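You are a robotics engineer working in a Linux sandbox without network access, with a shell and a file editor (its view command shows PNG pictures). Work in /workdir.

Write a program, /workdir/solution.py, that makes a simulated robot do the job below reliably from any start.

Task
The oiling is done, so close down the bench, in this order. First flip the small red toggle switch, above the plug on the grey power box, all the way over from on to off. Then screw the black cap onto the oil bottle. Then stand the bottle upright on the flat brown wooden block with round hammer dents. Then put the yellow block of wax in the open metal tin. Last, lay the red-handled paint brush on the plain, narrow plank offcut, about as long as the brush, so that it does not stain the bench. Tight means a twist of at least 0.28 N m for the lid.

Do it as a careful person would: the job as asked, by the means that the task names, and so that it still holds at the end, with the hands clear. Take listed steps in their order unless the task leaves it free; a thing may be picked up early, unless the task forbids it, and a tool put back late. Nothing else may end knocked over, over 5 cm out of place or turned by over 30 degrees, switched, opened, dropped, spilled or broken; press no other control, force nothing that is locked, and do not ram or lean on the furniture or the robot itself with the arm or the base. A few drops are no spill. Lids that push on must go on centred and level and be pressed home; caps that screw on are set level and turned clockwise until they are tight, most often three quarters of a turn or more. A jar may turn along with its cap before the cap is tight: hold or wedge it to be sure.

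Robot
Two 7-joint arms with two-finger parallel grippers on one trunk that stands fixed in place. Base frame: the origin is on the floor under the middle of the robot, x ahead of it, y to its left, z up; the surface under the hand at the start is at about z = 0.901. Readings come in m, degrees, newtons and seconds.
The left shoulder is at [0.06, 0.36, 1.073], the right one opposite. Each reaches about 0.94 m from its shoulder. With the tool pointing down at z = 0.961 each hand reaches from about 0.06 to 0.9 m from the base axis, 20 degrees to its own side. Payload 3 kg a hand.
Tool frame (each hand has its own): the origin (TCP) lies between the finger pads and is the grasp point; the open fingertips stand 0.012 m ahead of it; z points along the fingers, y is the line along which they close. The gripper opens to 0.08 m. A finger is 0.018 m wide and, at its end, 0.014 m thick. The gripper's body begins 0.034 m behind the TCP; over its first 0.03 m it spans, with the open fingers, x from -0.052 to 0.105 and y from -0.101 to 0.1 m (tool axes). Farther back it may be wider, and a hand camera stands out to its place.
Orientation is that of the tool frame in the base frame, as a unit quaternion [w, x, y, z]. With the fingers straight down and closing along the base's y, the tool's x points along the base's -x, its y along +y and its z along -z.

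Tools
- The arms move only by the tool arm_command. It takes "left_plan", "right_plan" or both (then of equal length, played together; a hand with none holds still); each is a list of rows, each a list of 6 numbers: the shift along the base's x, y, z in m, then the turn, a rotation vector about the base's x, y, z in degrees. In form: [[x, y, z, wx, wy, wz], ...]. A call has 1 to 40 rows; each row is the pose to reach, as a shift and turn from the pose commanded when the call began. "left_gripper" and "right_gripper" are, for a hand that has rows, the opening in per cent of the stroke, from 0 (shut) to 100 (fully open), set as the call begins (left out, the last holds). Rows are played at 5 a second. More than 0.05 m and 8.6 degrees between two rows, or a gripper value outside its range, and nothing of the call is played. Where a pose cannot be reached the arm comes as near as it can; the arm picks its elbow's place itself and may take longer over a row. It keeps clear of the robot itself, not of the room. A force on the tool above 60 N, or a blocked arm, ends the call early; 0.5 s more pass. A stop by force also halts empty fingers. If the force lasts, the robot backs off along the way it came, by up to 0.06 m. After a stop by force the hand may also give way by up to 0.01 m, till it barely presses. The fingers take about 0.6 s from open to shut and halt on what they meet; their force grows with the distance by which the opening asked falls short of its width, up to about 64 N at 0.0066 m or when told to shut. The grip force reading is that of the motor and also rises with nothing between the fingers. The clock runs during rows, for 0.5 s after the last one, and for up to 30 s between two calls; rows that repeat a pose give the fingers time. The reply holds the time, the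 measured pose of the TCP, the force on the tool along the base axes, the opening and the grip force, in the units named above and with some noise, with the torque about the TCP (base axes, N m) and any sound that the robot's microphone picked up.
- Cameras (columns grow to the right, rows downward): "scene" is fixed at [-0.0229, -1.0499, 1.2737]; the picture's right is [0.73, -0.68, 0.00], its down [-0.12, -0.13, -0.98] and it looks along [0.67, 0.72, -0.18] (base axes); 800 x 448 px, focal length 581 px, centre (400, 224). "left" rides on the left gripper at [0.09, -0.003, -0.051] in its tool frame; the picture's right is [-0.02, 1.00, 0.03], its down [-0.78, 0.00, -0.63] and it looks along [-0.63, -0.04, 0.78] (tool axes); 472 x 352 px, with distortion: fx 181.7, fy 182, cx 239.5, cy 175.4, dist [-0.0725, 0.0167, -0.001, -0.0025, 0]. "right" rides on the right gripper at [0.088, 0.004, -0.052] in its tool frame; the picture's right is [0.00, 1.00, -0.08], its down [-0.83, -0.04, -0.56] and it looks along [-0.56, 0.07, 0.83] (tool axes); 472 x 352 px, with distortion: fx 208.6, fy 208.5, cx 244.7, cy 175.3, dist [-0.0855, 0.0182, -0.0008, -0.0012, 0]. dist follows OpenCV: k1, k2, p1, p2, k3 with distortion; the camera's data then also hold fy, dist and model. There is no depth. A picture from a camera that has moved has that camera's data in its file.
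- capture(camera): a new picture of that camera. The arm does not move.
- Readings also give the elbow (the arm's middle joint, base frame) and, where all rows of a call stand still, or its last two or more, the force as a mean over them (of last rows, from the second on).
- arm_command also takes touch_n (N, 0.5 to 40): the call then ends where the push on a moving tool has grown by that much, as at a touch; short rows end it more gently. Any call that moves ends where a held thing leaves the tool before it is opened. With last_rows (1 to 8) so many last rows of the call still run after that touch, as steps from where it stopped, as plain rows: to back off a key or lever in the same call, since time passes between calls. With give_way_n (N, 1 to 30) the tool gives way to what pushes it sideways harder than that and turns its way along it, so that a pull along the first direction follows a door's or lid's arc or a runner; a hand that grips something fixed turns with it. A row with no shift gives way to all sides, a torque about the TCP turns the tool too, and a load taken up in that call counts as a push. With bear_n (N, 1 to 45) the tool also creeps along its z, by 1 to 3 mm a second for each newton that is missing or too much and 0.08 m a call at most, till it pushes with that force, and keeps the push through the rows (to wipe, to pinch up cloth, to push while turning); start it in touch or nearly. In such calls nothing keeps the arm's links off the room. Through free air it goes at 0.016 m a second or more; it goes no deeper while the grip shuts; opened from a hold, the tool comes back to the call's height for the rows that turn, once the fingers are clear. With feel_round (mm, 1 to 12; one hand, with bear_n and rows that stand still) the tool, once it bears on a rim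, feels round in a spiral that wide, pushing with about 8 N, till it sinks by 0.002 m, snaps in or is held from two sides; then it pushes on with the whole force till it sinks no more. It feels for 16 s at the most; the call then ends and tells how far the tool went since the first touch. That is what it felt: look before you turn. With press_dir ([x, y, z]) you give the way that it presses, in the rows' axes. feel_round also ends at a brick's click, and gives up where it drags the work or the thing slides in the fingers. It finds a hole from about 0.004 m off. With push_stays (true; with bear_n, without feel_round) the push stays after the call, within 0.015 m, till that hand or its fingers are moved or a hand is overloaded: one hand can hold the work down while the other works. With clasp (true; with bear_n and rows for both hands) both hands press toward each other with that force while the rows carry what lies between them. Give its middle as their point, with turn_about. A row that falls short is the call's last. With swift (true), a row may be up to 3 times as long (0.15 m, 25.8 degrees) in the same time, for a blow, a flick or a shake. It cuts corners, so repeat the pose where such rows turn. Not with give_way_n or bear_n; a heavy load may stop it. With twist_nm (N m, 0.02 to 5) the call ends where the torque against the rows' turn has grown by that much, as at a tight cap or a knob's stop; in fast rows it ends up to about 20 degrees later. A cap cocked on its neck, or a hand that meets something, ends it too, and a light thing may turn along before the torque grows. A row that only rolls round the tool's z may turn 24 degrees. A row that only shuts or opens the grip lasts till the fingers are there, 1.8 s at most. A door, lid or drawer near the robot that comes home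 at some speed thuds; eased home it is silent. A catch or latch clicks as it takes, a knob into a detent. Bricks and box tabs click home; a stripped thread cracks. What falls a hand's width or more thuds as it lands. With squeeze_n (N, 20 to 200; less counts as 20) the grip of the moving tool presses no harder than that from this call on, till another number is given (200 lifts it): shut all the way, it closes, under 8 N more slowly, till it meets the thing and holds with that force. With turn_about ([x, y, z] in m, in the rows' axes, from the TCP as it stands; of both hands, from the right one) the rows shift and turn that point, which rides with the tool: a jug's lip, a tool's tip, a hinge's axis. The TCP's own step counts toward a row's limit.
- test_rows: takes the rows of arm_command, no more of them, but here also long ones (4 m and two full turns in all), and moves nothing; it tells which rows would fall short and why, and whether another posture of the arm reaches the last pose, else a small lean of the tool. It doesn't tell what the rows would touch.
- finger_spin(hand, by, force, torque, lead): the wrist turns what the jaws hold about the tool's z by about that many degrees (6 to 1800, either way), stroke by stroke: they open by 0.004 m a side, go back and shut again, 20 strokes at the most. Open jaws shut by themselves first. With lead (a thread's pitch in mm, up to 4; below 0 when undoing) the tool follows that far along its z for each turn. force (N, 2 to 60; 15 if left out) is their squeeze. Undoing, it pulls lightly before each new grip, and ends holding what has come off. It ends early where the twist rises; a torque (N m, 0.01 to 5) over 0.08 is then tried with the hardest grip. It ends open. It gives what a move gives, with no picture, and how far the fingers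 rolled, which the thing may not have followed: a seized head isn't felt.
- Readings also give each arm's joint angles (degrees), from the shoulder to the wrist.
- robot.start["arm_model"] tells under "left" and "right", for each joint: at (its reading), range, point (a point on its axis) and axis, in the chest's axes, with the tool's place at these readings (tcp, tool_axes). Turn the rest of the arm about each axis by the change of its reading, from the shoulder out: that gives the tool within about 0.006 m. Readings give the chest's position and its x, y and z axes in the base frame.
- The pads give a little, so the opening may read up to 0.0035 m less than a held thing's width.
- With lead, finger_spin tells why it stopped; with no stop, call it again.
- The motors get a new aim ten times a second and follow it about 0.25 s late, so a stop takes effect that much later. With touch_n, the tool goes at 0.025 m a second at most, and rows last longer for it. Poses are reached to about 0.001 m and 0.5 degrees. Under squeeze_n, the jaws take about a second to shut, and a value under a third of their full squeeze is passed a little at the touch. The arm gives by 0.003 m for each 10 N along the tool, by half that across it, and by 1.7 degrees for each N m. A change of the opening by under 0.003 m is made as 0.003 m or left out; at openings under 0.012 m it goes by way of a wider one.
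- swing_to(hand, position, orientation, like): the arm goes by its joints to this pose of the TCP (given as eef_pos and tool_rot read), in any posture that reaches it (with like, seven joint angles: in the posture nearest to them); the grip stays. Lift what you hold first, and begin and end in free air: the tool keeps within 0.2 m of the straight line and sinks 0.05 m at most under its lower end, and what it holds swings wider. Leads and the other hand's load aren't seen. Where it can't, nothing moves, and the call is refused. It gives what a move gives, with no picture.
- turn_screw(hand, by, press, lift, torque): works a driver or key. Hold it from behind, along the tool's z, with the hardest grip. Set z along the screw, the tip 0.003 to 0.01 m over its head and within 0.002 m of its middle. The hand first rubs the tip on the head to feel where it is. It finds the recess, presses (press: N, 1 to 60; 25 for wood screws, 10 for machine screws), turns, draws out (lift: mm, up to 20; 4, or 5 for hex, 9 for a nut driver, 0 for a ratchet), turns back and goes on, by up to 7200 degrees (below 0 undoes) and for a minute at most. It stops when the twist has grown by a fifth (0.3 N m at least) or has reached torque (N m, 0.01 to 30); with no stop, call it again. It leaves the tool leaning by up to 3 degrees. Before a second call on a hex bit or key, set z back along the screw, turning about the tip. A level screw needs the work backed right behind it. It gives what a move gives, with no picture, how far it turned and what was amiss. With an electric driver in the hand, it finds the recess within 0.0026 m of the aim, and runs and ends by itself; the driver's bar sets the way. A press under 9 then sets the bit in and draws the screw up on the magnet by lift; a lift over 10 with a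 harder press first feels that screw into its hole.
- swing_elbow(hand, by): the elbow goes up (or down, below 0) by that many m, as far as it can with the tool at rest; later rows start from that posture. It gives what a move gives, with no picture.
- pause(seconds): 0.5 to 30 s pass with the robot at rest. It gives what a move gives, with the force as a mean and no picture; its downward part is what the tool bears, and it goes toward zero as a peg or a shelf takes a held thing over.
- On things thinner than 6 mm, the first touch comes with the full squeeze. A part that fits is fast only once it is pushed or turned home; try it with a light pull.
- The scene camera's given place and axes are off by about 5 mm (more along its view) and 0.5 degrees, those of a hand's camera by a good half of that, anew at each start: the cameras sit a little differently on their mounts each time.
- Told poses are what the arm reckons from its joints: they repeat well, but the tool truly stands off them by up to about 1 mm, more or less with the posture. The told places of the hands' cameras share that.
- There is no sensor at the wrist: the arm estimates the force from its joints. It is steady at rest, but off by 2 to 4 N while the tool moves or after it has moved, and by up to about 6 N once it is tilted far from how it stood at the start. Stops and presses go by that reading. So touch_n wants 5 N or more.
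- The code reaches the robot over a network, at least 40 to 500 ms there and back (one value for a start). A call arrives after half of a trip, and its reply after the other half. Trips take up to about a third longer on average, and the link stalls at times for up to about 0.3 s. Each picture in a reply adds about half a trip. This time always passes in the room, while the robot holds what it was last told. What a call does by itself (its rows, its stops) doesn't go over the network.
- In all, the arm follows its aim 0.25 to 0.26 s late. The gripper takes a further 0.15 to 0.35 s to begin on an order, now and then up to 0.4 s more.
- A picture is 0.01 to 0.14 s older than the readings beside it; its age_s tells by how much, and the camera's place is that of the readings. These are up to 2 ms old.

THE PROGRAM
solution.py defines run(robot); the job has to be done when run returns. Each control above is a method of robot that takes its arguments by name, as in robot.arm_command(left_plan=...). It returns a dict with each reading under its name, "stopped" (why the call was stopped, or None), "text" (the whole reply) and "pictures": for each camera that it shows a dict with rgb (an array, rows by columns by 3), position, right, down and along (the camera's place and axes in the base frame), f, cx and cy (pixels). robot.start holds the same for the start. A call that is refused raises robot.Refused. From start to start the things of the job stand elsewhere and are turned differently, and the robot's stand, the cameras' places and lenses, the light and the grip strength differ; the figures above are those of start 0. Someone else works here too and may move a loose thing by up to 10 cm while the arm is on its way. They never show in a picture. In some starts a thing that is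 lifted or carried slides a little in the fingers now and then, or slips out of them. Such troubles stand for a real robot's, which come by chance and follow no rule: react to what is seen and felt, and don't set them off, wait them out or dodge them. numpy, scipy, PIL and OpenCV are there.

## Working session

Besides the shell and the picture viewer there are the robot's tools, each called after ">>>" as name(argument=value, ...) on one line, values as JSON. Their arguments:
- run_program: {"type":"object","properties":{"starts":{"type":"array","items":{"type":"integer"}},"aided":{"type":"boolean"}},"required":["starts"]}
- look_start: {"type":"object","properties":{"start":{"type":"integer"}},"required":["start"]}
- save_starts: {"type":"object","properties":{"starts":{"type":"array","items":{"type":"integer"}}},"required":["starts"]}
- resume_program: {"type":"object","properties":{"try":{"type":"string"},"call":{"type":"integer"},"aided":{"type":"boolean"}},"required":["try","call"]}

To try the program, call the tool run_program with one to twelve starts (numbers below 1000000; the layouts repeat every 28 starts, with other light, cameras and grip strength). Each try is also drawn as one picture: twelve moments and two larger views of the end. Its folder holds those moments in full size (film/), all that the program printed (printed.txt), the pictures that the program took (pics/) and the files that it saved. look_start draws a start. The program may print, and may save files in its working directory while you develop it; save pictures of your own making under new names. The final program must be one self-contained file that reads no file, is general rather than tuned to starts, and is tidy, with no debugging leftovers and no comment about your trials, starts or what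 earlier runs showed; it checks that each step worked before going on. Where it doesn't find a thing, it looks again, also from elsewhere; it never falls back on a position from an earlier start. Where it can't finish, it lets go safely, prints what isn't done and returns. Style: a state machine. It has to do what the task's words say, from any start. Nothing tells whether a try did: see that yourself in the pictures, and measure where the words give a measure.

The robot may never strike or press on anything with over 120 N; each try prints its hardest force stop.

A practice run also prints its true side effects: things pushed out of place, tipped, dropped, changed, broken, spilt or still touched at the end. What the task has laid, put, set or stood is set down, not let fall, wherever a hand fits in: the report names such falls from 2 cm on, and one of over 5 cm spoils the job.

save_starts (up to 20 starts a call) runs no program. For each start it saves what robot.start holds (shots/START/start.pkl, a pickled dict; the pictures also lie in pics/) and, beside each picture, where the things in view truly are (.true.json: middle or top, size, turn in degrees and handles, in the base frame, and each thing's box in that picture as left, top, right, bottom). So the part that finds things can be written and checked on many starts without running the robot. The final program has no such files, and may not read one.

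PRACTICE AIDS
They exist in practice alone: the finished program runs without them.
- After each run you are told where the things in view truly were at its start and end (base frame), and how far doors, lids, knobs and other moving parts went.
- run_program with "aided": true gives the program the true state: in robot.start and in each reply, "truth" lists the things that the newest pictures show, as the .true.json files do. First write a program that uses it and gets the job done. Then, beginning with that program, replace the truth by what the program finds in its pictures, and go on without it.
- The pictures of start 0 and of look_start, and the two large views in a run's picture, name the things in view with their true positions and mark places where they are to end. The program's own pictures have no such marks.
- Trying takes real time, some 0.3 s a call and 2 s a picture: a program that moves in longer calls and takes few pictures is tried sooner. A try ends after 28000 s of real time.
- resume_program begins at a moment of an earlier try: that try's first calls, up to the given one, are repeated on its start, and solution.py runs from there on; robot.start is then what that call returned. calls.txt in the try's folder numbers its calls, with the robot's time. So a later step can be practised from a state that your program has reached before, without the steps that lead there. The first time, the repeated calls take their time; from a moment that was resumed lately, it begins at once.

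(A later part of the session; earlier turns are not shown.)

```bash
cd /workdir && cat src/60_hand.py src/70_bench.py
```

```text
# ------------------------------------------------------------------------------------ motion


TOUCH = 7.0
ARM_MARGIN = 0.008


@dataclass(eq=False)
class Grasp:
    """The tool's pose in a thing's own frame, and the thing's width between the pads."""
    position: np.ndarray
    axes: np.ndarray
    width: float
    cost: float = 0.0

    def tool_pose(self, thing):
        return thing.point(self.position), thing.axes @ self.axes

    def between(self, thing, pose):
        """The grasp with which a tool at this pose holds the thing."""
        return replace(self, position=(pose[0] - thing.position) @ thing.axes, axes=thing.axes.T @ pose[1])


@dataclass(eq=False)
class Load:
    """A thing in a hand, and where it was taken from."""
    name: str
    origin: Thing
    grasp: Grasp


@dataclass(eq=False)
class Reach:
    """A pose to work at; `lead` points from there to where the straight approach begins."""
    position: np.ndarray
    axes: np.ndarray
    lead: np.ndarray
    cost: float = 0.0
    hand: "Hand" = None
    posture: np.ndarray = None
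    opening: float = None

    @property
    def hover(self):
        return self.position + self.lead, self.axes


def cheapest_first(options):
    return sorted(options, key=lambda option: option.cost)


class Hand:
    """One arm with its gripper and camera: plain moves, and planned ways round obstacles."""

    def __init__(self, robot, readings, side):
        self.robot, self.readings, self.side = robot, readings, side
        self.model = ArmModel(robot.start, side)
        self.other = None
        self.load = None
        self.mount = np.zeros(6)

    @property
    def pose(self):
        return tool_pose(self.readings, self.side)

    @property
    def joints(self):
        return np.array(self.readings[self.side + "_joint angles"])

    @property
    def opening(self):
        return self.readings[self.side + "_opening"]

    @property
    def twist(self):
        return self.readings[self.side + "_moment"][2]

    @property
    def held(self):
        """The load where it is now."""
        position, axes = self.pose
        axes = axes @ self.load.grasp.axes.T
        return replace(self.load.origin, position=position - axes @ self.load.grasp.position, axes=axes)

    def call(self, control, **arguments):
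        reply = getattr(self.robot, control)(**arguments)
        self.readings.update(reply)
        return reply

    def rows(self, poses):
        position, axes = self.pose
        return [np.r_[p - position, rotvec(r @ axes.T)].tolist() for p, r in poses]

    def command(self, rows, opening=None, **options):
        if opening is not None:
            options[self.side + "_gripper"] = float(np.clip(100 * opening / FULL_OPENING, 0, 100))
        return self.call("arm_command", **{self.side + "_plan": rows}, **options)

    def play(self, poses, opening=None, **options):
        """Go through the poses, in calls that each turn less than half a turn."""
        while True:
            rows = list(itertools.takewhile(lambda row: norm(row[3:]) < 170, self.rows(poses[:40])))
            reply = self.command(rows, opening, **options)
            poses = poses[len(rows):]
            if reply["stopped"] or not poses:
                return reply

    def move(self, position, axes=None, step=0.03, opening=None, **options):
        end = position, self.pose[1] if axes is None else axes
        return self.play(line(self.pose, end, step), opening, **options)

    def shift(self, offset, **options):
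        return self.move(self.pose[0] + offset, **options)

    def grip(self, opening, **options):
        return self.command([[0.0] * 6], opening, **options)

    def feel(self, position, beyond=0.0):
        """Move gently to a position and `beyond` it; returns whether a touch ended the move."""
        start, axes = self.pose
        way = unit(position - start)
        near = position - way * min(0.008, norm(position - start)), axes
        poses = line(self.pose, near, 0.01) + line(near, (position + way * beyond, axes), 0.002)
        touched = bool(self.play(poses, touch_n=TOUCH)["stopped"])
        self.check_load()
        return touched

    def spheres(self, opening):
        """The gripper and its load as spheres in the tool frame."""
        spheres = [self.model.body, self.model.finger_spheres(opening)]
        if self.load:
            grasp = self.load.grasp
            points = self.load.origin.shape.outline[::5, :3]
            points = (np.vstack([points, points * [1, 1, 0]]) - grasp.position) @ grasp.axes
            spheres.append(np.column_stack([points, np.full(len(points), 0.003)]))
        return np.vstack(spheres)

    def hull(self):
        spheres = np.vstack([self.model.body, self.model.finger_spheres(self.opening)])
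        centres, radii = self.model.hull(self.joints, spheres)
        return centres[0], radii

    def clearance(self, joints, solids, opening):
        return least_gaps(*self.model.hull(joints, self.spheres(opening)), solids)

    def arm_clearance(self, joints, solids):
        return least_gaps(*self.model.hull(joints, np.zeros((0, 4))), solids)

    def roomy(self, reaches, solids, clutter, opening):
        """The reaches with room for the gripper all along their approach, dearer where it is tight.

        The fingers may enter the clutter."""
        fingers, body = self.model.finger_spheres(opening), self.model.body
        kept, gaps = np.arange(len(reaches)), np.ones((2, len(reaches)))
        positions, axes, leads = (np.array([getattr(reach, key) for reach in reaches])
                                  for key in ("position", "axes", "lead"))
        near = [solid for solid in solids if solid.distance(positions).min() < 0.25]
        for share in (0, 0.2, 0.5, 1):
            origins = (positions + share * leads)[kept, None]
            for row, spheres, obstacles in zip(gaps, (fingers, body), (near, near + clutter)):
                centres = origins + spheres[:, :3] @ axes[kept].mT
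                row[kept] = np.minimum(row[kept], least_gaps(centres, spheres[:, 3], obstacles))
            kept = np.flatnonzero((gaps[0] > 0.0005) & (gaps[1] > 0.003))
        costs = 2 * ramp(gaps[0], 0.006, 0) ** 2 + 4 * ramp(gaps[1], 0.015, 0) ** 2
        return [replace(reaches[i], cost=reaches[i].cost + costs[i]) for i in kept]

    def shortlist(self, reaches):
        """The cheapest reaches within the arm's span that differ clearly in the tool's turn."""
        options, chosen, now = [], [], self.pose[1]
        for reach in reaches:
            stretch = self.model.wrist_reach(*reach.hover) - EASY_WRIST_REACH
            if stretch < 0.02:
                effort = ramp(stretch, -0.02, 0.02) + 0.03 * np.sqrt(norm(rotvec(reach.axes @ now.T)))
                options.append(replace(reach, cost=reach.cost + effort))
        for option in cheapest_first(options):
            if len(chosen) < 24 and all(np.linalg.norm(option.axes - other.axes) > 0.3 for other in chosen):
                chosen.append(option)
        return chosen

    def feasible(self, reaches, solids, clutter, opening):
        """The best of the reaches that this hand can make, fully costed."""
        model, reaches = self.model, self.shortlist(self.roomy(reaches, solids, clutter, opening))
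        index, postures = model.postures([reach.hover for reach in reaches])
        if not len(index):
            return []
        positions, axes, costs = (np.array([getattr(reaches[i], key) for i in index])
                                  for key in ("position", "axes", "cost"))
        working, miss = model.inverse(positions, axes, postures, 20)
        arm_gaps = self.arm_clearance(working, solids + clutter)
        costs = (costs + np.maximum(model.strain(postures), model.strain(working))
                 + 4 * ramp(arm_gaps, 0.05, 0) ** 2)
        best = {index[k]: replace(reaches[index[k]], cost=costs[k], hand=self, posture=postures[k],
                                  opening=opening)
                for k in np.argsort(-costs) if miss[k] < 5e-4 and arm_gaps[k] > ARM_MARGIN}
        return cheapest_first(best.values())

    def gap_to_other(self, joints):
        centres, radii = self.model.hull(joints, self.model.body[self.model.body[:, 3] > 0.004])
        others, other_radii = self.other.hull()
        squares = (centres ** 2).sum(-1)[..., None] + (others ** 2).sum(-1) - 2 * centres @ others.T
        return (np.sqrt(np.abs(squares)) - radii[:, None] - other_radii).min(axis=(1, 2))

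    def is_free(self, joints, solids, opening, margin=0.02):
        """Whether a way keeps the margin from each obstacle, or near its ends what they have."""
        centres, radii = self.model.hull(joints, self.spheres(opening))
        gaps = np.array([self.gap_to_other(joints) - 0.01]
                        + [least_gaps(centres, radii, [solid]) for solid in solids])
        travelled = np.r_[0, np.cumsum(norm(np.diff(self.model.forward(joints)[0], axis=0)))]
        allowed = np.minimum(gaps[:, :1] + 0.2 * np.maximum(travelled - 0.08, 0),
                             gaps[:, -1:] + 0.2 * np.maximum(travelled[-1] - travelled - 0.08, 0))
        return bool(np.all(gaps >= np.minimum(margin, allowed - 0.001 - 0.3 * np.maximum(allowed, 0))))

    def way_by_rows(self, reach, solids, heights):
        """The lowest free way up, across and down from whose end the reach can be made."""
        start, goal, opening, model = self.pose, reach.hover, reach.opening, self.model
        approach = line(goal, (reach.position, reach.axes))
        for long_way, height in itertools.product((False, True), heights):
            over = [model.drawn_in(at_height(p, height), r) if height > p[2] + 0.005 else (p, r)
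                    for p, r in (start, goal)]
            across = line(*over, long_way=long_way)
            if max(model.wrist_reach(*pose) for pose in over) < EASY_WRIST_REACH + 0.002:
                across = [model.drawn_in(*pose) for pose in across]
            corners = [start, over[0], *across, goal]
            poses = [pose for a, b in zip(corners, corners[1:])
                     if norm(a[0] - b[0]) + np.abs(a[1] - b[1]).max() > 1e-5
                     for pose in line(a, b, 0.045, 8.3)] or [goal]
            joints = model.follow(self.joints, poses + approach)
            if (joints is not None and self.arm_clearance(joints[-1], solids)[0] > ARM_MARGIN
                    and self.is_free(np.vstack([self.joints, joints[:len(poses)]]), solids, opening)):
                return [("rows", poses)]
        return None

    def way_by_swing(self, reach, solids, heights):
        """Up, by the joints into the posture that the reach needs, and down."""
        start, goal, opening, model = self.pose, reach.hover, reach.opening, self.model
        for height in heights:
            over = [model.drawn_in(at_height(p, max(height, p[2])), r) for p, r in (start, goal)]
            rise = model.follow(self.joints, line(start, over[0]))
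            fall = model.follow(reach.posture, line(goal, over[1]))
            if rise is None or fall is None:
                continue
            swing = np.linspace(rise[-1], fall[-1], 30)
            joints = np.vstack([self.joints, rise, swing, fall[::-1], reach.posture])
            if self.clearance(swing, solids, opening).min() > 0.05 and self.is_free(joints, solids, opening):
                return [("rows", line(start, over[0])), ("swing", (*over[1], fall[-1])),
                        ("rows", line(over[1], goal))]
        return None

    def go(self, way, opening=None):
        """Follow a way and end it with the elbow up; returns whether the hand got there."""
        for kind, leg in way:
            if kind == "rows":
                self.check(self.play(leg, opening))
            elif not self.swing(*leg):
                return False
        if abs(self.joints[1]) > 5 and abs(self.joints[2]) > 30:
            with suppress(self.robot.Refused):
                self.call("swing_elbow", hand=self.side, by=0.3)
        (position, axes), (goal, goal_axes) = self.pose, way[-1][1][-1]
        return norm(goal - position) < 0.006 and norm(rotvec(goal_axes @ axes.T)) < 3

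    def swing(self, position, axes, posture):
        """Go by the joints; returns whether the robot agreed to."""
        orientation = Rotation.from_matrix(axes).as_quat(scalar_first=True)
        try:
            self.check(self.call("swing_to", hand=self.side, position=position.tolist(),
                                 orientation=orientation.tolist(), like=posture.tolist()))
        except self.robot.Refused:
            return False
        return True

    def check_load(self):
        if "left the tool" in (self.readings.get("stopped") or ""):
            self.call("pause", seconds=1)
        if self.load and self.opening < self.load.grasp.width / 3:
            name, self.load = self.load.name, None
            raise Setback(f"the {name} slipped out of the fingers")

    def check(self, reply):
        """Make sure that a move ran to its end and that the load is still there."""
        self.check_load()
        if reply["stopped"]:
            raise Setback(f"the {self.side} arm was stopped: {reply['stopped']}")

    def rise(self, height):
        """Go straight up, then inwards as far as the arm's reach demands."""
        position, axes = self.pose
        self.check(self.move(*self.model.drawn_in(position + height * UP, axes)))

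    def room_to_turn(self, clockwise):
        """How far the wrist can still turn the downward tool, as seen from above."""
        rising = (self.model.forward(self.joints)[3][0, 6, 2] < 0) == clockwise
        return self.model.high[6] - self.joints[6] if rising else self.joints[6] - self.model.low[6]

    def turn(self, angle, step=20.0, opening=None, **options):
        """Turn about the vertical, clockwise as seen from above."""
        angles = np.linspace(0, -angle, int(np.ceil(max(abs(angle) / step, 1))) + 1)[1:]
        return self.command([[0, 0, 0, 0, 0, float(a)] for a in angles], opening, **options)


# --------------------------------------------------------------------------------- the bench

CLUTTER_HEIGHT = 0.027      # pegs, chips and tools that lie about and are not looked for
LANDMARKS = ("power box", "beam", "bottle", "charger", "tin")
SUPPORTS = ("block", "offcut", "charger")

# Viewpoints of both hands: x, sideways shift, z, yaw, tilt.
SURVEYS = (((0.38, 0, 1.28, 0, -12), (0.50, 0.09, 1.25, -55, 0), (0.52, 0, 1.27, 0, -15),
            (0.50, -0.09, 1.25, 55, 0), (0.61, 0, 1.25, 0, 15)),
           ((0.48, -0.2, 1.26, -35, 15), (0.36, -0.22, 1.25, -20, -15), (0.45, 0, 1.27, 0, 25),
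            (0.38, 0.2, 1.25, 20, -15), (0.50, 0.18, 1.26, 25, 15)))


class Bench:
    """What is known of the bench: its height and where the things are."""

    def __init__(self, robot, hands):
        self.robot, self.hands = robot, hands
        self.middle = np.clip(np.mean([hand.pose[0][1] for hand in hands]), -0.25, 0.25)
        self.height = None
        self.first_views = []
        self.things = {}
        self.handled = set()

    def solids(self, *without):
        without += tuple(hand.load.name for hand in self.hands if hand.load)
        return [solid for name, thing in self.things.items() if name not in without
                for solid in thing.solids()]

    @property
    def clutter(self):
        return [Solid((self.height + CLUTTER_HEIGHT) * UP, (3.0,))]

    def snap(self, hand):
        picture = self.robot.capture(camera=hand.side)["pictures"][hand.side]
        spheres, radii = map(np.concatenate, zip(*(each.hull() for each in self.hands)))
        return View(picture, hand.mount, spheres, radii)

    def sweep(self, viewpoints):
        """Lead both cameras over the bench, side by side."""
        views = []
        for x, shift, z, yaw, tilt in viewpoints:
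            plans = {}
            for hand in self.hands:
                position = np.array([x, self.middle + shift - 0.2 * hand.model.mirror, z])
                goal = hand.model.drawn_in(position, tool_axes(yaw, tilt))
                plans[hand.side + "_plan"] = hand.rows(line(hand.pose, goal))
            count = max(map(len, plans.values())) + 1
            self.hands[0].call("arm_command", **{key: rows + rows[-1:] * (count - len(rows))
                                                 for key, rows in plans.items()})
            views += [self.snap(hand) for hand in self.hands]
        return views

    def survey(self, shapes):
        """Find the given things anywhere on the bench, from further viewpoints if need be."""
        centre = np.array([0.65, self.middle, 0])
        views, missing = [self.snap(hand) for hand in self.hands], dict(shapes)
        for name in missing:
            self.things.pop(name, None)
        for viewpoints in SURVEYS:
            views += self.sweep(viewpoints)
            if self.height is None:
                mounts = [hand.mount for hand in self.hands]
                self.height = calibrate(views, mounts, Grid(centre, 0.55, 0.002))
                self.first_views = list(views)
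            for name, shape in list(missing.items()):
                areas = [(at_height(centre, self.height), 0.62)]
                if name in self.handled:
                    areas += [(self.things[support].solids()[0].top, 0.12)
                              for support in SUPPORTS if support in self.things]
                fits = [fit for middle, reach in areas
                        for fit in search(shape, views, middle, reach, self.screens(name))]
                if self.accept(name, fits, views):
                    del missing[name]
            if not missing:
                return
        raise Setback("not found: " + ", ".join(missing))

    def screens(self, name):
        """The tall solids, which may hide the named thing."""
        return self.solids(name, *(other for other in self.things if other not in LANDMARKS))

    def locate(self, name, views):
        """Update a thing from close views; that it has been moved is believed of three or more."""
        known, screens = self.things[name], self.screens(name)
        fits = [refine(known, views + (self.first_views if name == "power box" else []), screens)]
        fits += [fit for fit in search(known.shape, views, known.position, 0.13, screens)
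                 if fit.score > fits[0].score + 0.05]
        best = max(fits, key=lambda fit: fit.score)
        if np.any([view.shows(best.outline) for view in views], axis=0).mean() < 0.55:
            fits = []
        if len(views) < 3 and norm(best.position - known.position) > 0.012:
            fits = []
        return self.accept(name, fits, views)

    def accept(self, name, fits, views):
        """Take the best of the fits as the thing's place, if it is good enough."""
        fits = [fit for fit in fits if fit.score > fit.shape.least]
        if name == "wax" and self.wax_in_tin(views):
            fits = [Thing(SHAPES[name], self.things["tin"].point(TIN_FLOOR * UP), np.eye(3))]
        if fits:
            best = self.things[name] = max(fits, key=lambda fit: fit.score)
            if len(best.shape.scales) > 1:
                best.shape = replace(best.shape, scales=(best.scale,))
        return bool(fits)

    def wax_in_tin(self, views):
        """In there it shows no outline, only its colour through the tin's mouth."""
        if "tin" not in self.things or "wax" not in self.handled:
            return False
        mouth = self.things["tin"].point(np.vstack([ring(r, TIN_HEIGHT) for r in (0.012, 0.022, 0.03)]))
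        return any(np.mean(view.sample(view.colours["yellow"] * view.clear, view.project(mouth))
                           * in_sight(mouth, view.position, self.screens("tin"))) > 0.12 for view in views)
```

```bash
cd /workdir && cat src/80_handling.py
```

```text
# ------------------------------------------------------------------- grasps and resting places

CAP_SEAT = 0.1585           # height of the cap's lower rim when it sits loose on the neck
LAST_GAP = 0.004            # places are planned this high; the rest of the way is felt


def pinch(point, axes, width, cost):
    """The grasp that has the ends of the pads on a point."""
    return Grasp(np.array(point) - 0.008 * axes[:, 2], axes, width, cost)


def cap_grasps(cap):
    return [pinch([0, 0, 0.007], tool_axes(0), 2 * CAP_RADIUS, 0)]


def slanting_grasps(thing):
    """Any way to get a small thing out of a tight spot."""
    (_, _, top, half), = thing.shape.solids
    return [pinch([0, 0, top - depth], tool_axes(yaw, tilt, roll), 2 * radius,
                  abs(tilt) / 40 + abs(roll) / 10 - 200 * (depth - 0.008))
            for (yaw, radius), depth, tilt, roll in itertools.product(
                zip((0, 90), half[::-1]), (0.008, 0.004), (0, 8, 15, -25, -40, -55), (0, 10, -10))]


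def bottle_grasps(bottle):
    return [Grasp((CAPPED_HEIGHT - 0.004) * UP, tool_axes(0, tilt), 2 * CAP_RADIUS, tilt / 40)
            for tilt in (0, 20, 40, 60)]


def wax_grasps(wax):
    """Near the end that will be uppermost in the tin, with the hand leaning that way."""
    (_, _, top, half), = wax.shape.solids
    return [pinch([half[0] - 0.014, 0, top - depth], tool_axes(yaw, tilt), 2 * half[1], cost + abs(tilt) / 100)
            for (depth, cost), (yaw, tilt) in itertools.product(
                ((0.01, 0), (0.004, 1)), ((0, 0), (0, -12), (0, -25), (0, -40), (180, 0), (180, 12)))]


def brush_grasps(brush):
    """By the handle, as near the head as there is room for."""
    return [Grasp(np.array([x, 0, 0.0145 + 0.0003 * abs(roll) + 0.0001 * abs(tilt)]),
                  tool_axes(yaw, tilt, roll), width, cost + yaw / 120 + abs(tilt) / 40 + abs(roll) / 10)
            for (x, width, cost), yaw, (tilt, roll) in itertools.product(
                ((-0.038, 0.022, 0), (-0.078, 0.03, 1)), (0, 180),
                ((0, 0), (0, 10), (0, -10), (-25, 0), (15, 0)))]


@dataclass
class Place:
    """A thing where it is to be let go; `lead` points to where it is let down from."""
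    thing: Thing
    lead: np.ndarray
    cost: float = 0.0


def on_the_neck(cap, bottle):
    seated = replace(cap, position=bottle.point(CAP_SEAT * UP), axes=np.eye(3))
    return [Place(twin, 0.04 * UP) for twin in seated.twins()]


def on_the_block(bottle, block):
    standing = replace(bottle, position=block.point(BLOCK_SIZE * UP) + LAST_GAP * UP, axes=np.eye(3))
    return [Place(twin, 0.03 * UP) for twin in standing.twins()]


def in_the_tin(wax, tin):
    """It is too tight a fit to go in level: one end first, to the wall, as low as the fingers get."""
    (_, _, top, _), = wax.shape.solids
    places = []
    for pitch, roll, yaw, gap in itertools.product((55, 65), (0, 12, -12), range(0, 360, 10),
                                                   np.arange(0.004, 0.04, 0.006)):
        axes = rot(yaw * UP) @ rot([0, -pitch, 0]) @ rot([roll, 0, 0])
        foot = tin.point((TIN_FLOOR + gap) * UP) - at_height(axes[:, 2] * top / 2, 0) - 0.004 * towards(yaw)
        foot[2] -= (wax.shape.outline[:, :3] @ axes[2]).min()
        places.append(Place(replace(wax, position=foot, axes=axes), 0.07 * UP + 0.012 * towards(yaw),
                            110 * gap + (pitch - 55 + abs(roll)) / 15))
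    return places


def on_the_offcut(thing, offcut, along=0.0):
    turns = (0, 180) if thing.shape is SHAPES["brush"] else range(0, 360, 15)
    return [Place(replace(thing, position=offcut.point([along, 0, OFFCUT_SIZE[2]]) + gaps * LAST_GAP * UP,
                          axes=offcut.axes @ rot(turn * UP)), 0.06 * UP, 2 * (gaps - 1))
            for turn in turns for gaps in (1, 3)]


@dataclass
class Errand:
    """A thing to be taken to another, and how it may be held and set down."""
    thing: str
    goal: str
    grasps: callable
    places: callable
    squeeze: float
    slack: float = 0.012    # how much the fingers open to let go
    beyond: float = 0.016   # how far under the planned place it is felt for
    early: float = 0.008    # how far over it a touch still counts as arriving


CAP = Errand("cap", "bottle", cap_grasps, on_the_neck, 40)
BOTTLE = Errand("bottle", "block", bottle_grasps, on_the_block, 200)
WAX = Errand("wax", "tin", wax_grasps, in_the_tin, 30, slack=0.003, beyond=0.0, early=0.02)
BRUSH = Errand("brush", "offcut", brush_grasps, on_the_offcut, 50)


# ---------------------------------------------------------------------------------- handling

PICK_HOVER = 0.07
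DETOUR_COST = 1.2
# Further looks at a thing: aside, back and up.
SIDESTEPS = ((0, 0, 0), (0.09, 0, 0.03), (-0.09, 0, 0.03), (0, 0.08, 0.05), (0, 0, 0.13), (0.12, 0.04, 0.13))


class Handling:
    """Going places, looking at things, picking them up and setting them down."""

    def __init__(self, bench):
        self.bench, self.hands = bench, bench.hands

    @property
    def carrier(self):
        return next((hand for hand in self.hands if hand.load), None)

    def try_travel(self, reaches, make_room=True):
        """Go to where the approach begins, for the best of the reaches that has a free way."""
        heights = self.bench.height + np.array([0, 0.11, 0.17, 0.235, 0.30, 0.37])
        for planner in (Hand.way_by_rows, Hand.way_by_swing, Hand.way_by_rows):
            for reach in reaches[:8]:
                hand = reach.hand
                if make_room and not hand.other.load:
                    self.park(hand.other)
                way = planner(hand, reach, self.bench.solids() + self.bench.clutter, heights)
                if way and hand.go(way, None if hand.load else reach.opening):
                    return reach
                if way and planner is Hand.way_by_rows:
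                    break
        return None

    def travel(self, reaches, make_room=True):
        reach = self.try_travel(reaches, make_room)
        if not reach:
            raise Setback("there is no free way to the work")
        return reach

    def park(self, hand):
        """Out of the way with the upper arm upright, so that the shoulder can untwist on the spot."""
        spot = hand.model.shoulder + 0.535 * towards(-55 * hand.model.mirror) + 0.265 * UP
        if norm(hand.pose[0] - spot) > 0.02:
            reaches = hand.feasible([Reach(spot, FINGERS_DOWN, np.zeros(3))], [], [], FULL_OPENING)
            self.travel(reaches, make_room=False)
            turn, _, twist, *rest = hand.joints
            if abs(twist) > 60:
                hand.swing(spot, FINGERS_DOWN, np.array([wrap(turn + twist), 0, 0, *rest]))

    def inspect(self, hand, name):
        """Find a thing under the hand; if it is hidden or seems moved, from other sides too."""
        (position, axes), bench, views = hand.pose, self.bench, []
        outward = axes[:, 1] * np.copysign(1, axes[:, 1] @ bench.things["power box"].axes @ [1, 1, 0])
        ways = np.array([outward, np.cross(UP, axes[:, 1]), UP])
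        for sidestep in SIDESTEPS:
            if any(sidestep):
                spot = Reach(*hand.model.drawn_in(position + sidestep @ ways, axes), np.zeros(3))
                if not self.try_travel(hand.feasible([spot], bench.solids(), bench.clutter, hand.opening)):
                    continue
            views.append(bench.snap(hand))
            if hand.load:
                self.follow_slide(hand, views[-1])
                views[-1].hide(hand.held)
            if bench.locate(name, views):
                return
        raise Setback(f"the {name} is not where it was")

    @staticmethod
    def follow_slide(hand, view):
        """Update the grasp from how the load sits between the fingers."""
        if hand.load.origin.shape.period:
            seen = refine(hand.held, [view], shifts=(0, 2), turns=(1,))
            if seen.score > seen.shape.least:
                hand.load.grasp = hand.load.grasp.between(seen, hand.pose)

    def home_in(self, name, plan):
        """Travel and look in turn until the thing is seen where it was expected."""
        reach = self.travel(plan())
        for _ in range(4):
            expected = self.bench.things[name].position
            self.inspect(reach.hand, name)
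            reach = self.travel(plan())
            if norm(self.bench.things[name].position - expected) < 0.008:
                return reach
        raise Setback(f"the {name} does not stay put")

    def picks(self, hand, name, grasp):
        reaches = [Reach(*grasp.tool_pose(twin), PICK_HOVER * UP) for twin in self.bench.things[name].twins()]
        options = []
        for slack, cost in ((0.022, 0), (0.014, 0.5), (0.009, 2)):
            found = hand.feasible(reaches, self.bench.solids(name), self.bench.clutter,
                                  min(grasp.width + slack, FULL_OPENING))
            options += [replace(reach, cost=reach.cost + cost) for reach in found]
        return cheapest_first(options)

    def drops(self, hand, errand, grasp):
        places = errand.places(self.bench.things[errand.thing], self.bench.things[errand.goal])
        reaches = [Reach(*grasp.tool_pose(place.thing), place.lead, place.cost) for place in places]
        return hand.feasible(reaches, self.bench.solids(errand.thing), self.bench.clutter,
                             grasp.width + errand.slack)

    def choose_grasp(self, errand):
        """The cost, the hand and the grasp that suit both ends of an errand best."""
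        best = np.inf, None, None
        grasps = cheapest_first(errand.grasps(self.bench.things[errand.thing]))
        for grasp, hand in itertools.product(grasps, self.hands):
            picks = self.picks(hand, errand.thing, grasp) if grasp.cost < best[0] else []
            if picks and grasp.cost + picks[0].cost < best[0]:
                for drop in self.drops(hand, errand, grasp)[:1]:
                    if grasp.cost + picks[0].cost + drop.cost < best[0]:
                        best = grasp.cost + picks[0].cost + drop.cost, hand, grasp
        return best

    def pick_up(self, errand):
        """Take the errand's thing in a hand, by way of the offcut if it lies in a tight spot."""
        _, hand, grasp = self.choose_grasp(errand)
        tightness = self.picks(hand, errand.thing, grasp)[0].cost if hand else np.inf
        if tightness > DETOUR_COST and errand in (CAP, WAX):
            detour = self.detour(errand)
            cost, first_hand, first_grasp = self.choose_grasp(detour)
            if cost + DETOUR_COST < tightness:
                self.seize(first_hand, detour, first_grasp)
                self.set_down(detour)
                _, hand, grasp = self.choose_grasp(errand)
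        if not hand:
            raise Setback(f"no hand can take the {errand.thing} to the {errand.goal}")
        self.seize(hand, errand, grasp)

    def detour(self, errand):
        """The errand of laying the thing on the half of the offcut that is far from the bottle."""
        offcut, bottle = self.bench.things["offcut"], self.bench.things["bottle"]
        along = np.copysign(0.05, (offcut.position - bottle.position) @ offcut.axes[:, 0])
        return Errand(errand.thing, "offcut", slanting_grasps, partial(on_the_offcut, along=along), errand.squeeze)

    def seize(self, hand, errand, grasp):
        name = errand.thing
        reach = self.home_in(name, lambda: self.picks(hand, name, grasp))
        if hand.feel(reach.position) and hand.pose[0][2] > reach.position[2] + 0.004:
            hand.move(*reach.hover)
            raise Setback(f"the fingers met something over the {name}")
        self.bench.handled.add(name)
        hand.grip(0, squeeze_n=errand.squeeze)
        if abs(hand.opening - grasp.width) > 0.009:
            hand.grip(max(reach.opening, hand.opening + 0.005))
            hand.move(*reach.hover)
            raise Setback(f"the fingers did not close on the {name}")
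        thing = min(self.bench.things[name].twins(),
                    key=lambda twin: np.linalg.norm(grasp.tool_pose(twin)[1] - reach.axes))
        hand.load = Load(name, thing, grasp.between(thing, hand.pose))
        hand.check(hand.move(*reach.hover, step=0.02))

    def carry(self, errand):
        """Take the load over its goal; returns the reach at which it rests there."""
        hand = self.carrier
        return self.home_in(errand.goal, lambda: self.drops(hand, errand, hand.load.grasp))

    def set_down(self, errand):
        hand = self.carrier
        reach = self.carry(errand)
        touched = hand.feel(reach.position, errand.beyond)
        if hand.pose[0][2] > reach.position[2] + errand.early or (errand.beyond and not touched):
            raise Setback(f"the {errand.thing} does not come to rest at the {errand.goal}")
        self.let_go(hand, errand.slack, reach.lead)

    def let_go(self, hand, slack, lead):
        held = hand.held
        self.bench.things[hand.load.name] = replace(held, axes=rot(held.yaw * UP))
        hand.load = None
        hand.grip(hand.opening + slack + 0.002)
        hand.shift(lead, step=0.015)

    def put_back(self, hand):
        """Set the load down where it was taken from."""
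        load = hand.load
        place = replace(load.origin, position=load.origin.position + LAST_GAP * UP)
        reaches = [Reach(*load.grasp.tool_pose(twin), 0.05 * UP) for twin in place.twins()]
        reach = self.travel(hand.feasible(reaches, self.bench.solids(), self.bench.clutter, hand.opening))
        hand.feel(reach.position, beyond=0.02)
        self.let_go(hand, 0.005, reach.lead)
```

```bash
cd /workdir && cat src/90_job.py
```

```text
# ----------------------------------------------------------------------------------- the job

LEVER_ON = rot([0, LEVER_THROW, 0])
SWIPE = -0.046 * LEVER_ON[:, 2]
TIGHT = 0.28                # N m, as the task asks
TWIST_DOUBT = 0.22          # N m, by which a reading of the twist may be off
PITCH, STROKE = 0.0028, 100
HANG = 0.055                # how high the bottle is lifted for the second hand to hold it
PRESS_DEPTH = 0.008         # aiming this much too low presses with about 20 N


class State(Enum):
    SURVEY = auto()
    SWITCH_OFF = auto()
    SEAT_CAP = auto()
    TIGHTEN_CAP = auto()
    STAND_BOTTLE = auto()
    STOW_WAX = auto()
    LAY_BRUSH = auto()
    RECOVER = auto()
    WITHDRAW = auto()
    END = auto()


STEPS = {State.SWITCH_OFF: "flip the switch to off",
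         State.SEAT_CAP: "put the cap on the bottle",
         State.TIGHTEN_CAP: "screw the cap tight",
         State.STAND_BOTTLE: "stand the bottle on the block",
         State.STOW_WAX: "put the wax in the tin",
         State.LAY_BRUSH: "lay the brush on the offcut"}
ATTEMPTS = 4


class Job:
    """The state machine: each state has a method of its name, which returns the next state."""

    def __init__(self, robot):
        readings = dict(robot.start)
        left, right = self.hands = [Hand(robot, readings, side) for side in ("left", "right")]
        left.other, right.other = right, left
        self.bench = Bench(robot, self.hands)
        self.handling = Handling(self.bench)
        self.todo = list(STEPS)
        self.setbacks = Counter()

    def run(self):
        state = State.SURVEY
        while state is not State.END:
            try:
                state = getattr(self, state.name.lower())()
            except (Setback, self.bench.robot.Refused) as trouble:
                print(f"{state.name}: {trouble}")
                self.setbacks[len(self.todo)] += 1
                state = self.after_setback(state)
        print("Not done: " + "; ".join(STEPS[step] for step in self.todo) if self.todo else "All done.")

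    def after_setback(self, state):
        if state is State.WITHDRAW:
            return State.END
        return State.RECOVER if self.setbacks[len(self.todo)] < ATTEMPTS else State.WITHDRAW

    def next_step(self):
        return self.todo[0] if self.todo else State.WITHDRAW

    def step_done(self):
        self.todo.pop(0)
        return self.next_step()

    def survey(self):
        names = {"power box", "beam", "charger"} - set(self.bench.things)
        for step, errand in ((State.SEAT_CAP, CAP), (State.STAND_BOTTLE, BOTTLE),
                             (State.STOW_WAX, WAX), (State.LAY_BRUSH, BRUSH)):
            if step in self.todo:
                names |= {errand.thing, errand.goal}
        shapes = SHAPES if State.SEAT_CAP in self.todo else {**SHAPES, "bottle": CAPPED_BOTTLE}
        self.bench.survey({name: shape for name, shape in shapes.items() if name in names})
        return self.next_step()

    def switch_off(self):
        """Swipe across the lever's tip, so that the fingers run out freely when it snaps over."""
        reach = self.handling.home_in("power box", self.switch_reaches)
        hand, box = reach.hand, self.bench.things["power box"]
        if hand.feel(reach.position):
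            hand.shift(0.004 * unit(reach.lead))
        hand.shift(box.axes @ SWIPE, step=0.002, touch_n=40)
        hand.check(hand.move(at_height(reach.hover[0], hand.pose[0][2] + 0.002), step=0.015))
        hand.check(hand.move(*reach.hover))
        views = [self.bench.snap(hand)]
        if refine(replace(box, shape=SWITCHED_OFF), views).score <= refine(box, views).score:
            raise Setback("the switch is still on")
        return self.step_done()

    def switch_reaches(self):
        """The shut fingers just over the outer end of the lever, with room for the swipe."""
        bench, reaches, options = self.bench, [], []
        box, solids = bench.things["power box"], bench.solids()
        edge = box.point(LEVER_HEIGHT * UP + LEVER_ON @ [0.007 - LEVER_LENGTH, 0, 0.011])
        for aside, tilt in itertools.product((0, -12, 12, -24, 24), (48, 58, 68, 78)):
            axes = tool_axes(box.yaw + aside, tilt)
            reaches.append(Reach(edge - axes @ [0.009, 0, FINGERTIP], axes, box.axes @ [-0.048, 0, 0.014],
                                 abs(aside) / 20 + abs(tilt - 68) / 20))
        for hand in self.hands:
            for reach in hand.feasible(reaches, solids, bench.clutter, 0):
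                end, _ = hand.model.inverse(reach.position + box.axes @ SWIPE, reach.axes, reach.posture, 20)
                if hand.clearance(end, solids + bench.clutter, 0)[0] > ARM_MARGIN:
                    options.append(reach)
        return cheapest_first(options)

    def seat_cap(self):
        self.handling.pick_up(CAP)
        hand = self.handling.carrier
        seat = self.handling.carry(CAP).position[2]
        self.tap_onto_neck(hand, at_height(self.sight_neck(hand), seat))
        hand.grip(0, squeeze_n=BOTTLE.squeeze)
        turned = 0
        while turned < 290:
            turned += self.stroke(hand)
        self.lift_by_cap(hand)
        return self.step_done()

    def lift_by_cap(self, hand):
        """The thread has caught if the bottle comes up with the cap."""
        standing = replace(self.bench.things["bottle"], position=at_height(hand.pose[0], self.bench.height))
        capped = replace(standing, shape=CAPPED_BOTTLE)
        cap, hand.load = hand.load, Load("bottle", capped, hand.load.grasp.between(capped, hand.pose))
        hand.check(hand.shift(HANG * UP, step=0.015))
        if refine(standing, [self.bench.snap(hand)]).score > standing.shape.least:
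            hand.load = cap
            raise Setback("the cap's thread has not caught")
        self.bench.things["bottle"] = capped
        del self.bench.things["cap"]

    def sight_neck(self, hand):
        """Where the tool has the cap over the neck. Errors of looks from opposite sides cancel."""
        first = self.bench.things["bottle"].position
        clockwise = hand.room_to_turn(True) > hand.room_to_turn(False)
        hand.turn(min(hand.room_to_turn(clockwise), 170) * (1 if clockwise else -1))
        if not self.bench.locate("bottle", [self.bench.snap(hand)]):
            raise Setback("the bottle is not under the cap")
        second = self.bench.things["bottle"].position
        if norm(first - second) > 0.009:
            raise Setback("the bottle has moved")
        return (first + second) / 2 + hand.pose[0] - hand.held.position

    @staticmethod
    def tap_onto_neck(hand, seat):
        """Let the cap down, each time at the likeliest spot not yet tried, until it slips on."""
        spots = seat + lattice(*[np.linspace(-0.005, 0.005, 26)] * 2, [0])
        chances, axes = np.exp(-(norm(spots - seat) / 0.002) ** 2), tool_axes(heading(-hand.pose[1][:, 0]))
        for _ in range(40):
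            spot = spots[chances.argmax()]
            above = seat[2] + BOTTLE_HEIGHT - CAP_SEAT + 0.004
            hand.play([(at_height(point, above), axes) for point in (hand.pose[0], spot)])
            hand.feel(spot, beyond=0.004)
            if hand.pose[0][2] < seat[2] + 0.005:
                return
            chances *= 1 - 0.98 * np.exp(-(norm((spots - hand.pose[0])[:, :2]) / 0.001) ** 4)
        raise Setback("the cap does not go on the neck")

    def stroke(self, hand):
        """Turn the cap, pressing the bottle on the bench, and grip anew; returns the angle turned."""
        angle = max(min(STROKE, hand.room_to_turn(True)), 0)
        rows = [[0, 0, -PRESS_DEPTH, 0, 0, -float(a)] for a in np.linspace(0, angle, 14)]
        hand.command(rows[:1] + rows + [[0, 0, -PITCH * angle / 360, 0, 0, -angle]])
        self.regrip(hand, STROKE)
        return angle

    @staticmethod
    def regrip(hand, angle):
        hand.grip(2 * CAP_RADIUS + 0.012)
        hand.turn(-min(angle, hand.room_to_turn(False)))
        hand.grip(0, squeeze_n=BOTTLE.squeeze)
        hand.check_load()

    def tighten_cap(self):
        if not self.handling.carrier:
            self.handling.pick_up(BOTTLE)
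        hand = self.handling.carrier
        reach = self.hold_bottle(hand)
        try:
            self.twist_home(hand)
        finally:
            hand.other.grip(FULL_OPENING)
            hand.other.move(*reach.hover)
        return self.step_done()

    def twist_home(self, hand):
        """Turn the cap to its stop, then bit by bit until both wrists feel the twist."""
        slack = np.clip(hand.twist - hand.other.twist, 0, 0.2)
        for _ in range(12):
            if hand.room_to_turn(True) < 40:
                self.regrip(hand, STROKE)
            if hand.turn(min(60, hand.room_to_turn(True) - 10), 2, twist_nm=TIGHT)["stopped"]:
                for _ in range(8):
                    hand.turn(0.7)
                    if (hand.twist - hand.other.twist - slack) / 2 > TIGHT + TWIST_DOUBT:
                        hand.turn(-1.5)
                        return
        raise Setback("the cap does not get tight")

    def hold_bottle(self, hand):
        """Close the other hand round the hanging bottle, bringing the bottle nearer if need be."""
        holder, bench = hand.other, self.bench
        for _ in range(5):
            body, reaches = hand.held.point(0.082 * UP), []
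            for aside, tilt in itertools.product(range(-45, 46, 15), (70, 80)):
                yaw = heading(body - holder.model.shoulder) + aside
                reaches.append(Reach(body - 0.004 * towards(yaw), tool_axes(yaw, tilt),
                                     0.01 * UP - 0.06 * towards(yaw), (80 - tilt) / 10))
            reaches = holder.feasible(reaches, bench.solids(), bench.clutter, FULL_OPENING)
            if reaches and reaches[0].cost < 2.5:
                break
            nearer = hand.pose[0] + 0.015 * UP + 0.06 * unit(at_height([0.42, 0, 0] - hand.pose[0], 0))
            self.handling.travel([Reach(nearer, hand.pose[1], np.zeros(3), 0, hand, hand.joints, hand.opening)])
        reach = self.handling.travel(reaches)
        holder.check(holder.move(reach.position, step=0.015))
        holder.grip(0, squeeze_n=BOTTLE.squeeze)
        if abs(holder.opening - 2 * BOTTLE_RADIUS) > 0.008:
            raise Setback("the second hand did not get hold of the bottle")
        return reach

    def stand_bottle(self):
        return self.deliver(BOTTLE)

    def stow_wax(self):
        return self.deliver(WAX)

    def lay_brush(self):
        return self.deliver(BRUSH)

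    def deliver(self, errand):
        handling = self.handling
        hand = handling.carrier
        if hand and not handling.drops(hand, errand, hand.load.grasp):
            handling.put_back(hand)
        if not handling.carrier:
            if self.has_arrived(errand):
                return self.step_done()
            handling.pick_up(errand)
        hand = handling.carrier
        handling.set_down(errand)
        hand.rise(0.05)
        handling.inspect(hand, errand.thing)
        if not self.has_arrived(errand):
            raise Setback(f"the {errand.thing} is not in its place")
        return self.step_done()

    def has_arrived(self, errand):
        thing, goal = self.bench.things[errand.thing], self.bench.things[errand.goal]
        askew = errand is BRUSH and abs(wrap(thing.yaw - goal.yaw, 180)) > 8
        return norm((thing.position - goal.position)[:2]) < 0.018 and not askew

    def recover(self):
        self.clear_hands()
        return State.SURVEY

    def withdraw(self):
        self.clear_hands()
        return State.END

    def clear_hands(self):
        if self.handling.carrier:
            self.handling.carrier.rise(0.05)
            self.handling.put_back(self.handling.carrier)
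        for hand in self.hands:
            self.handling.park(hand)


def run(robot):
    Job(robot).run()
```

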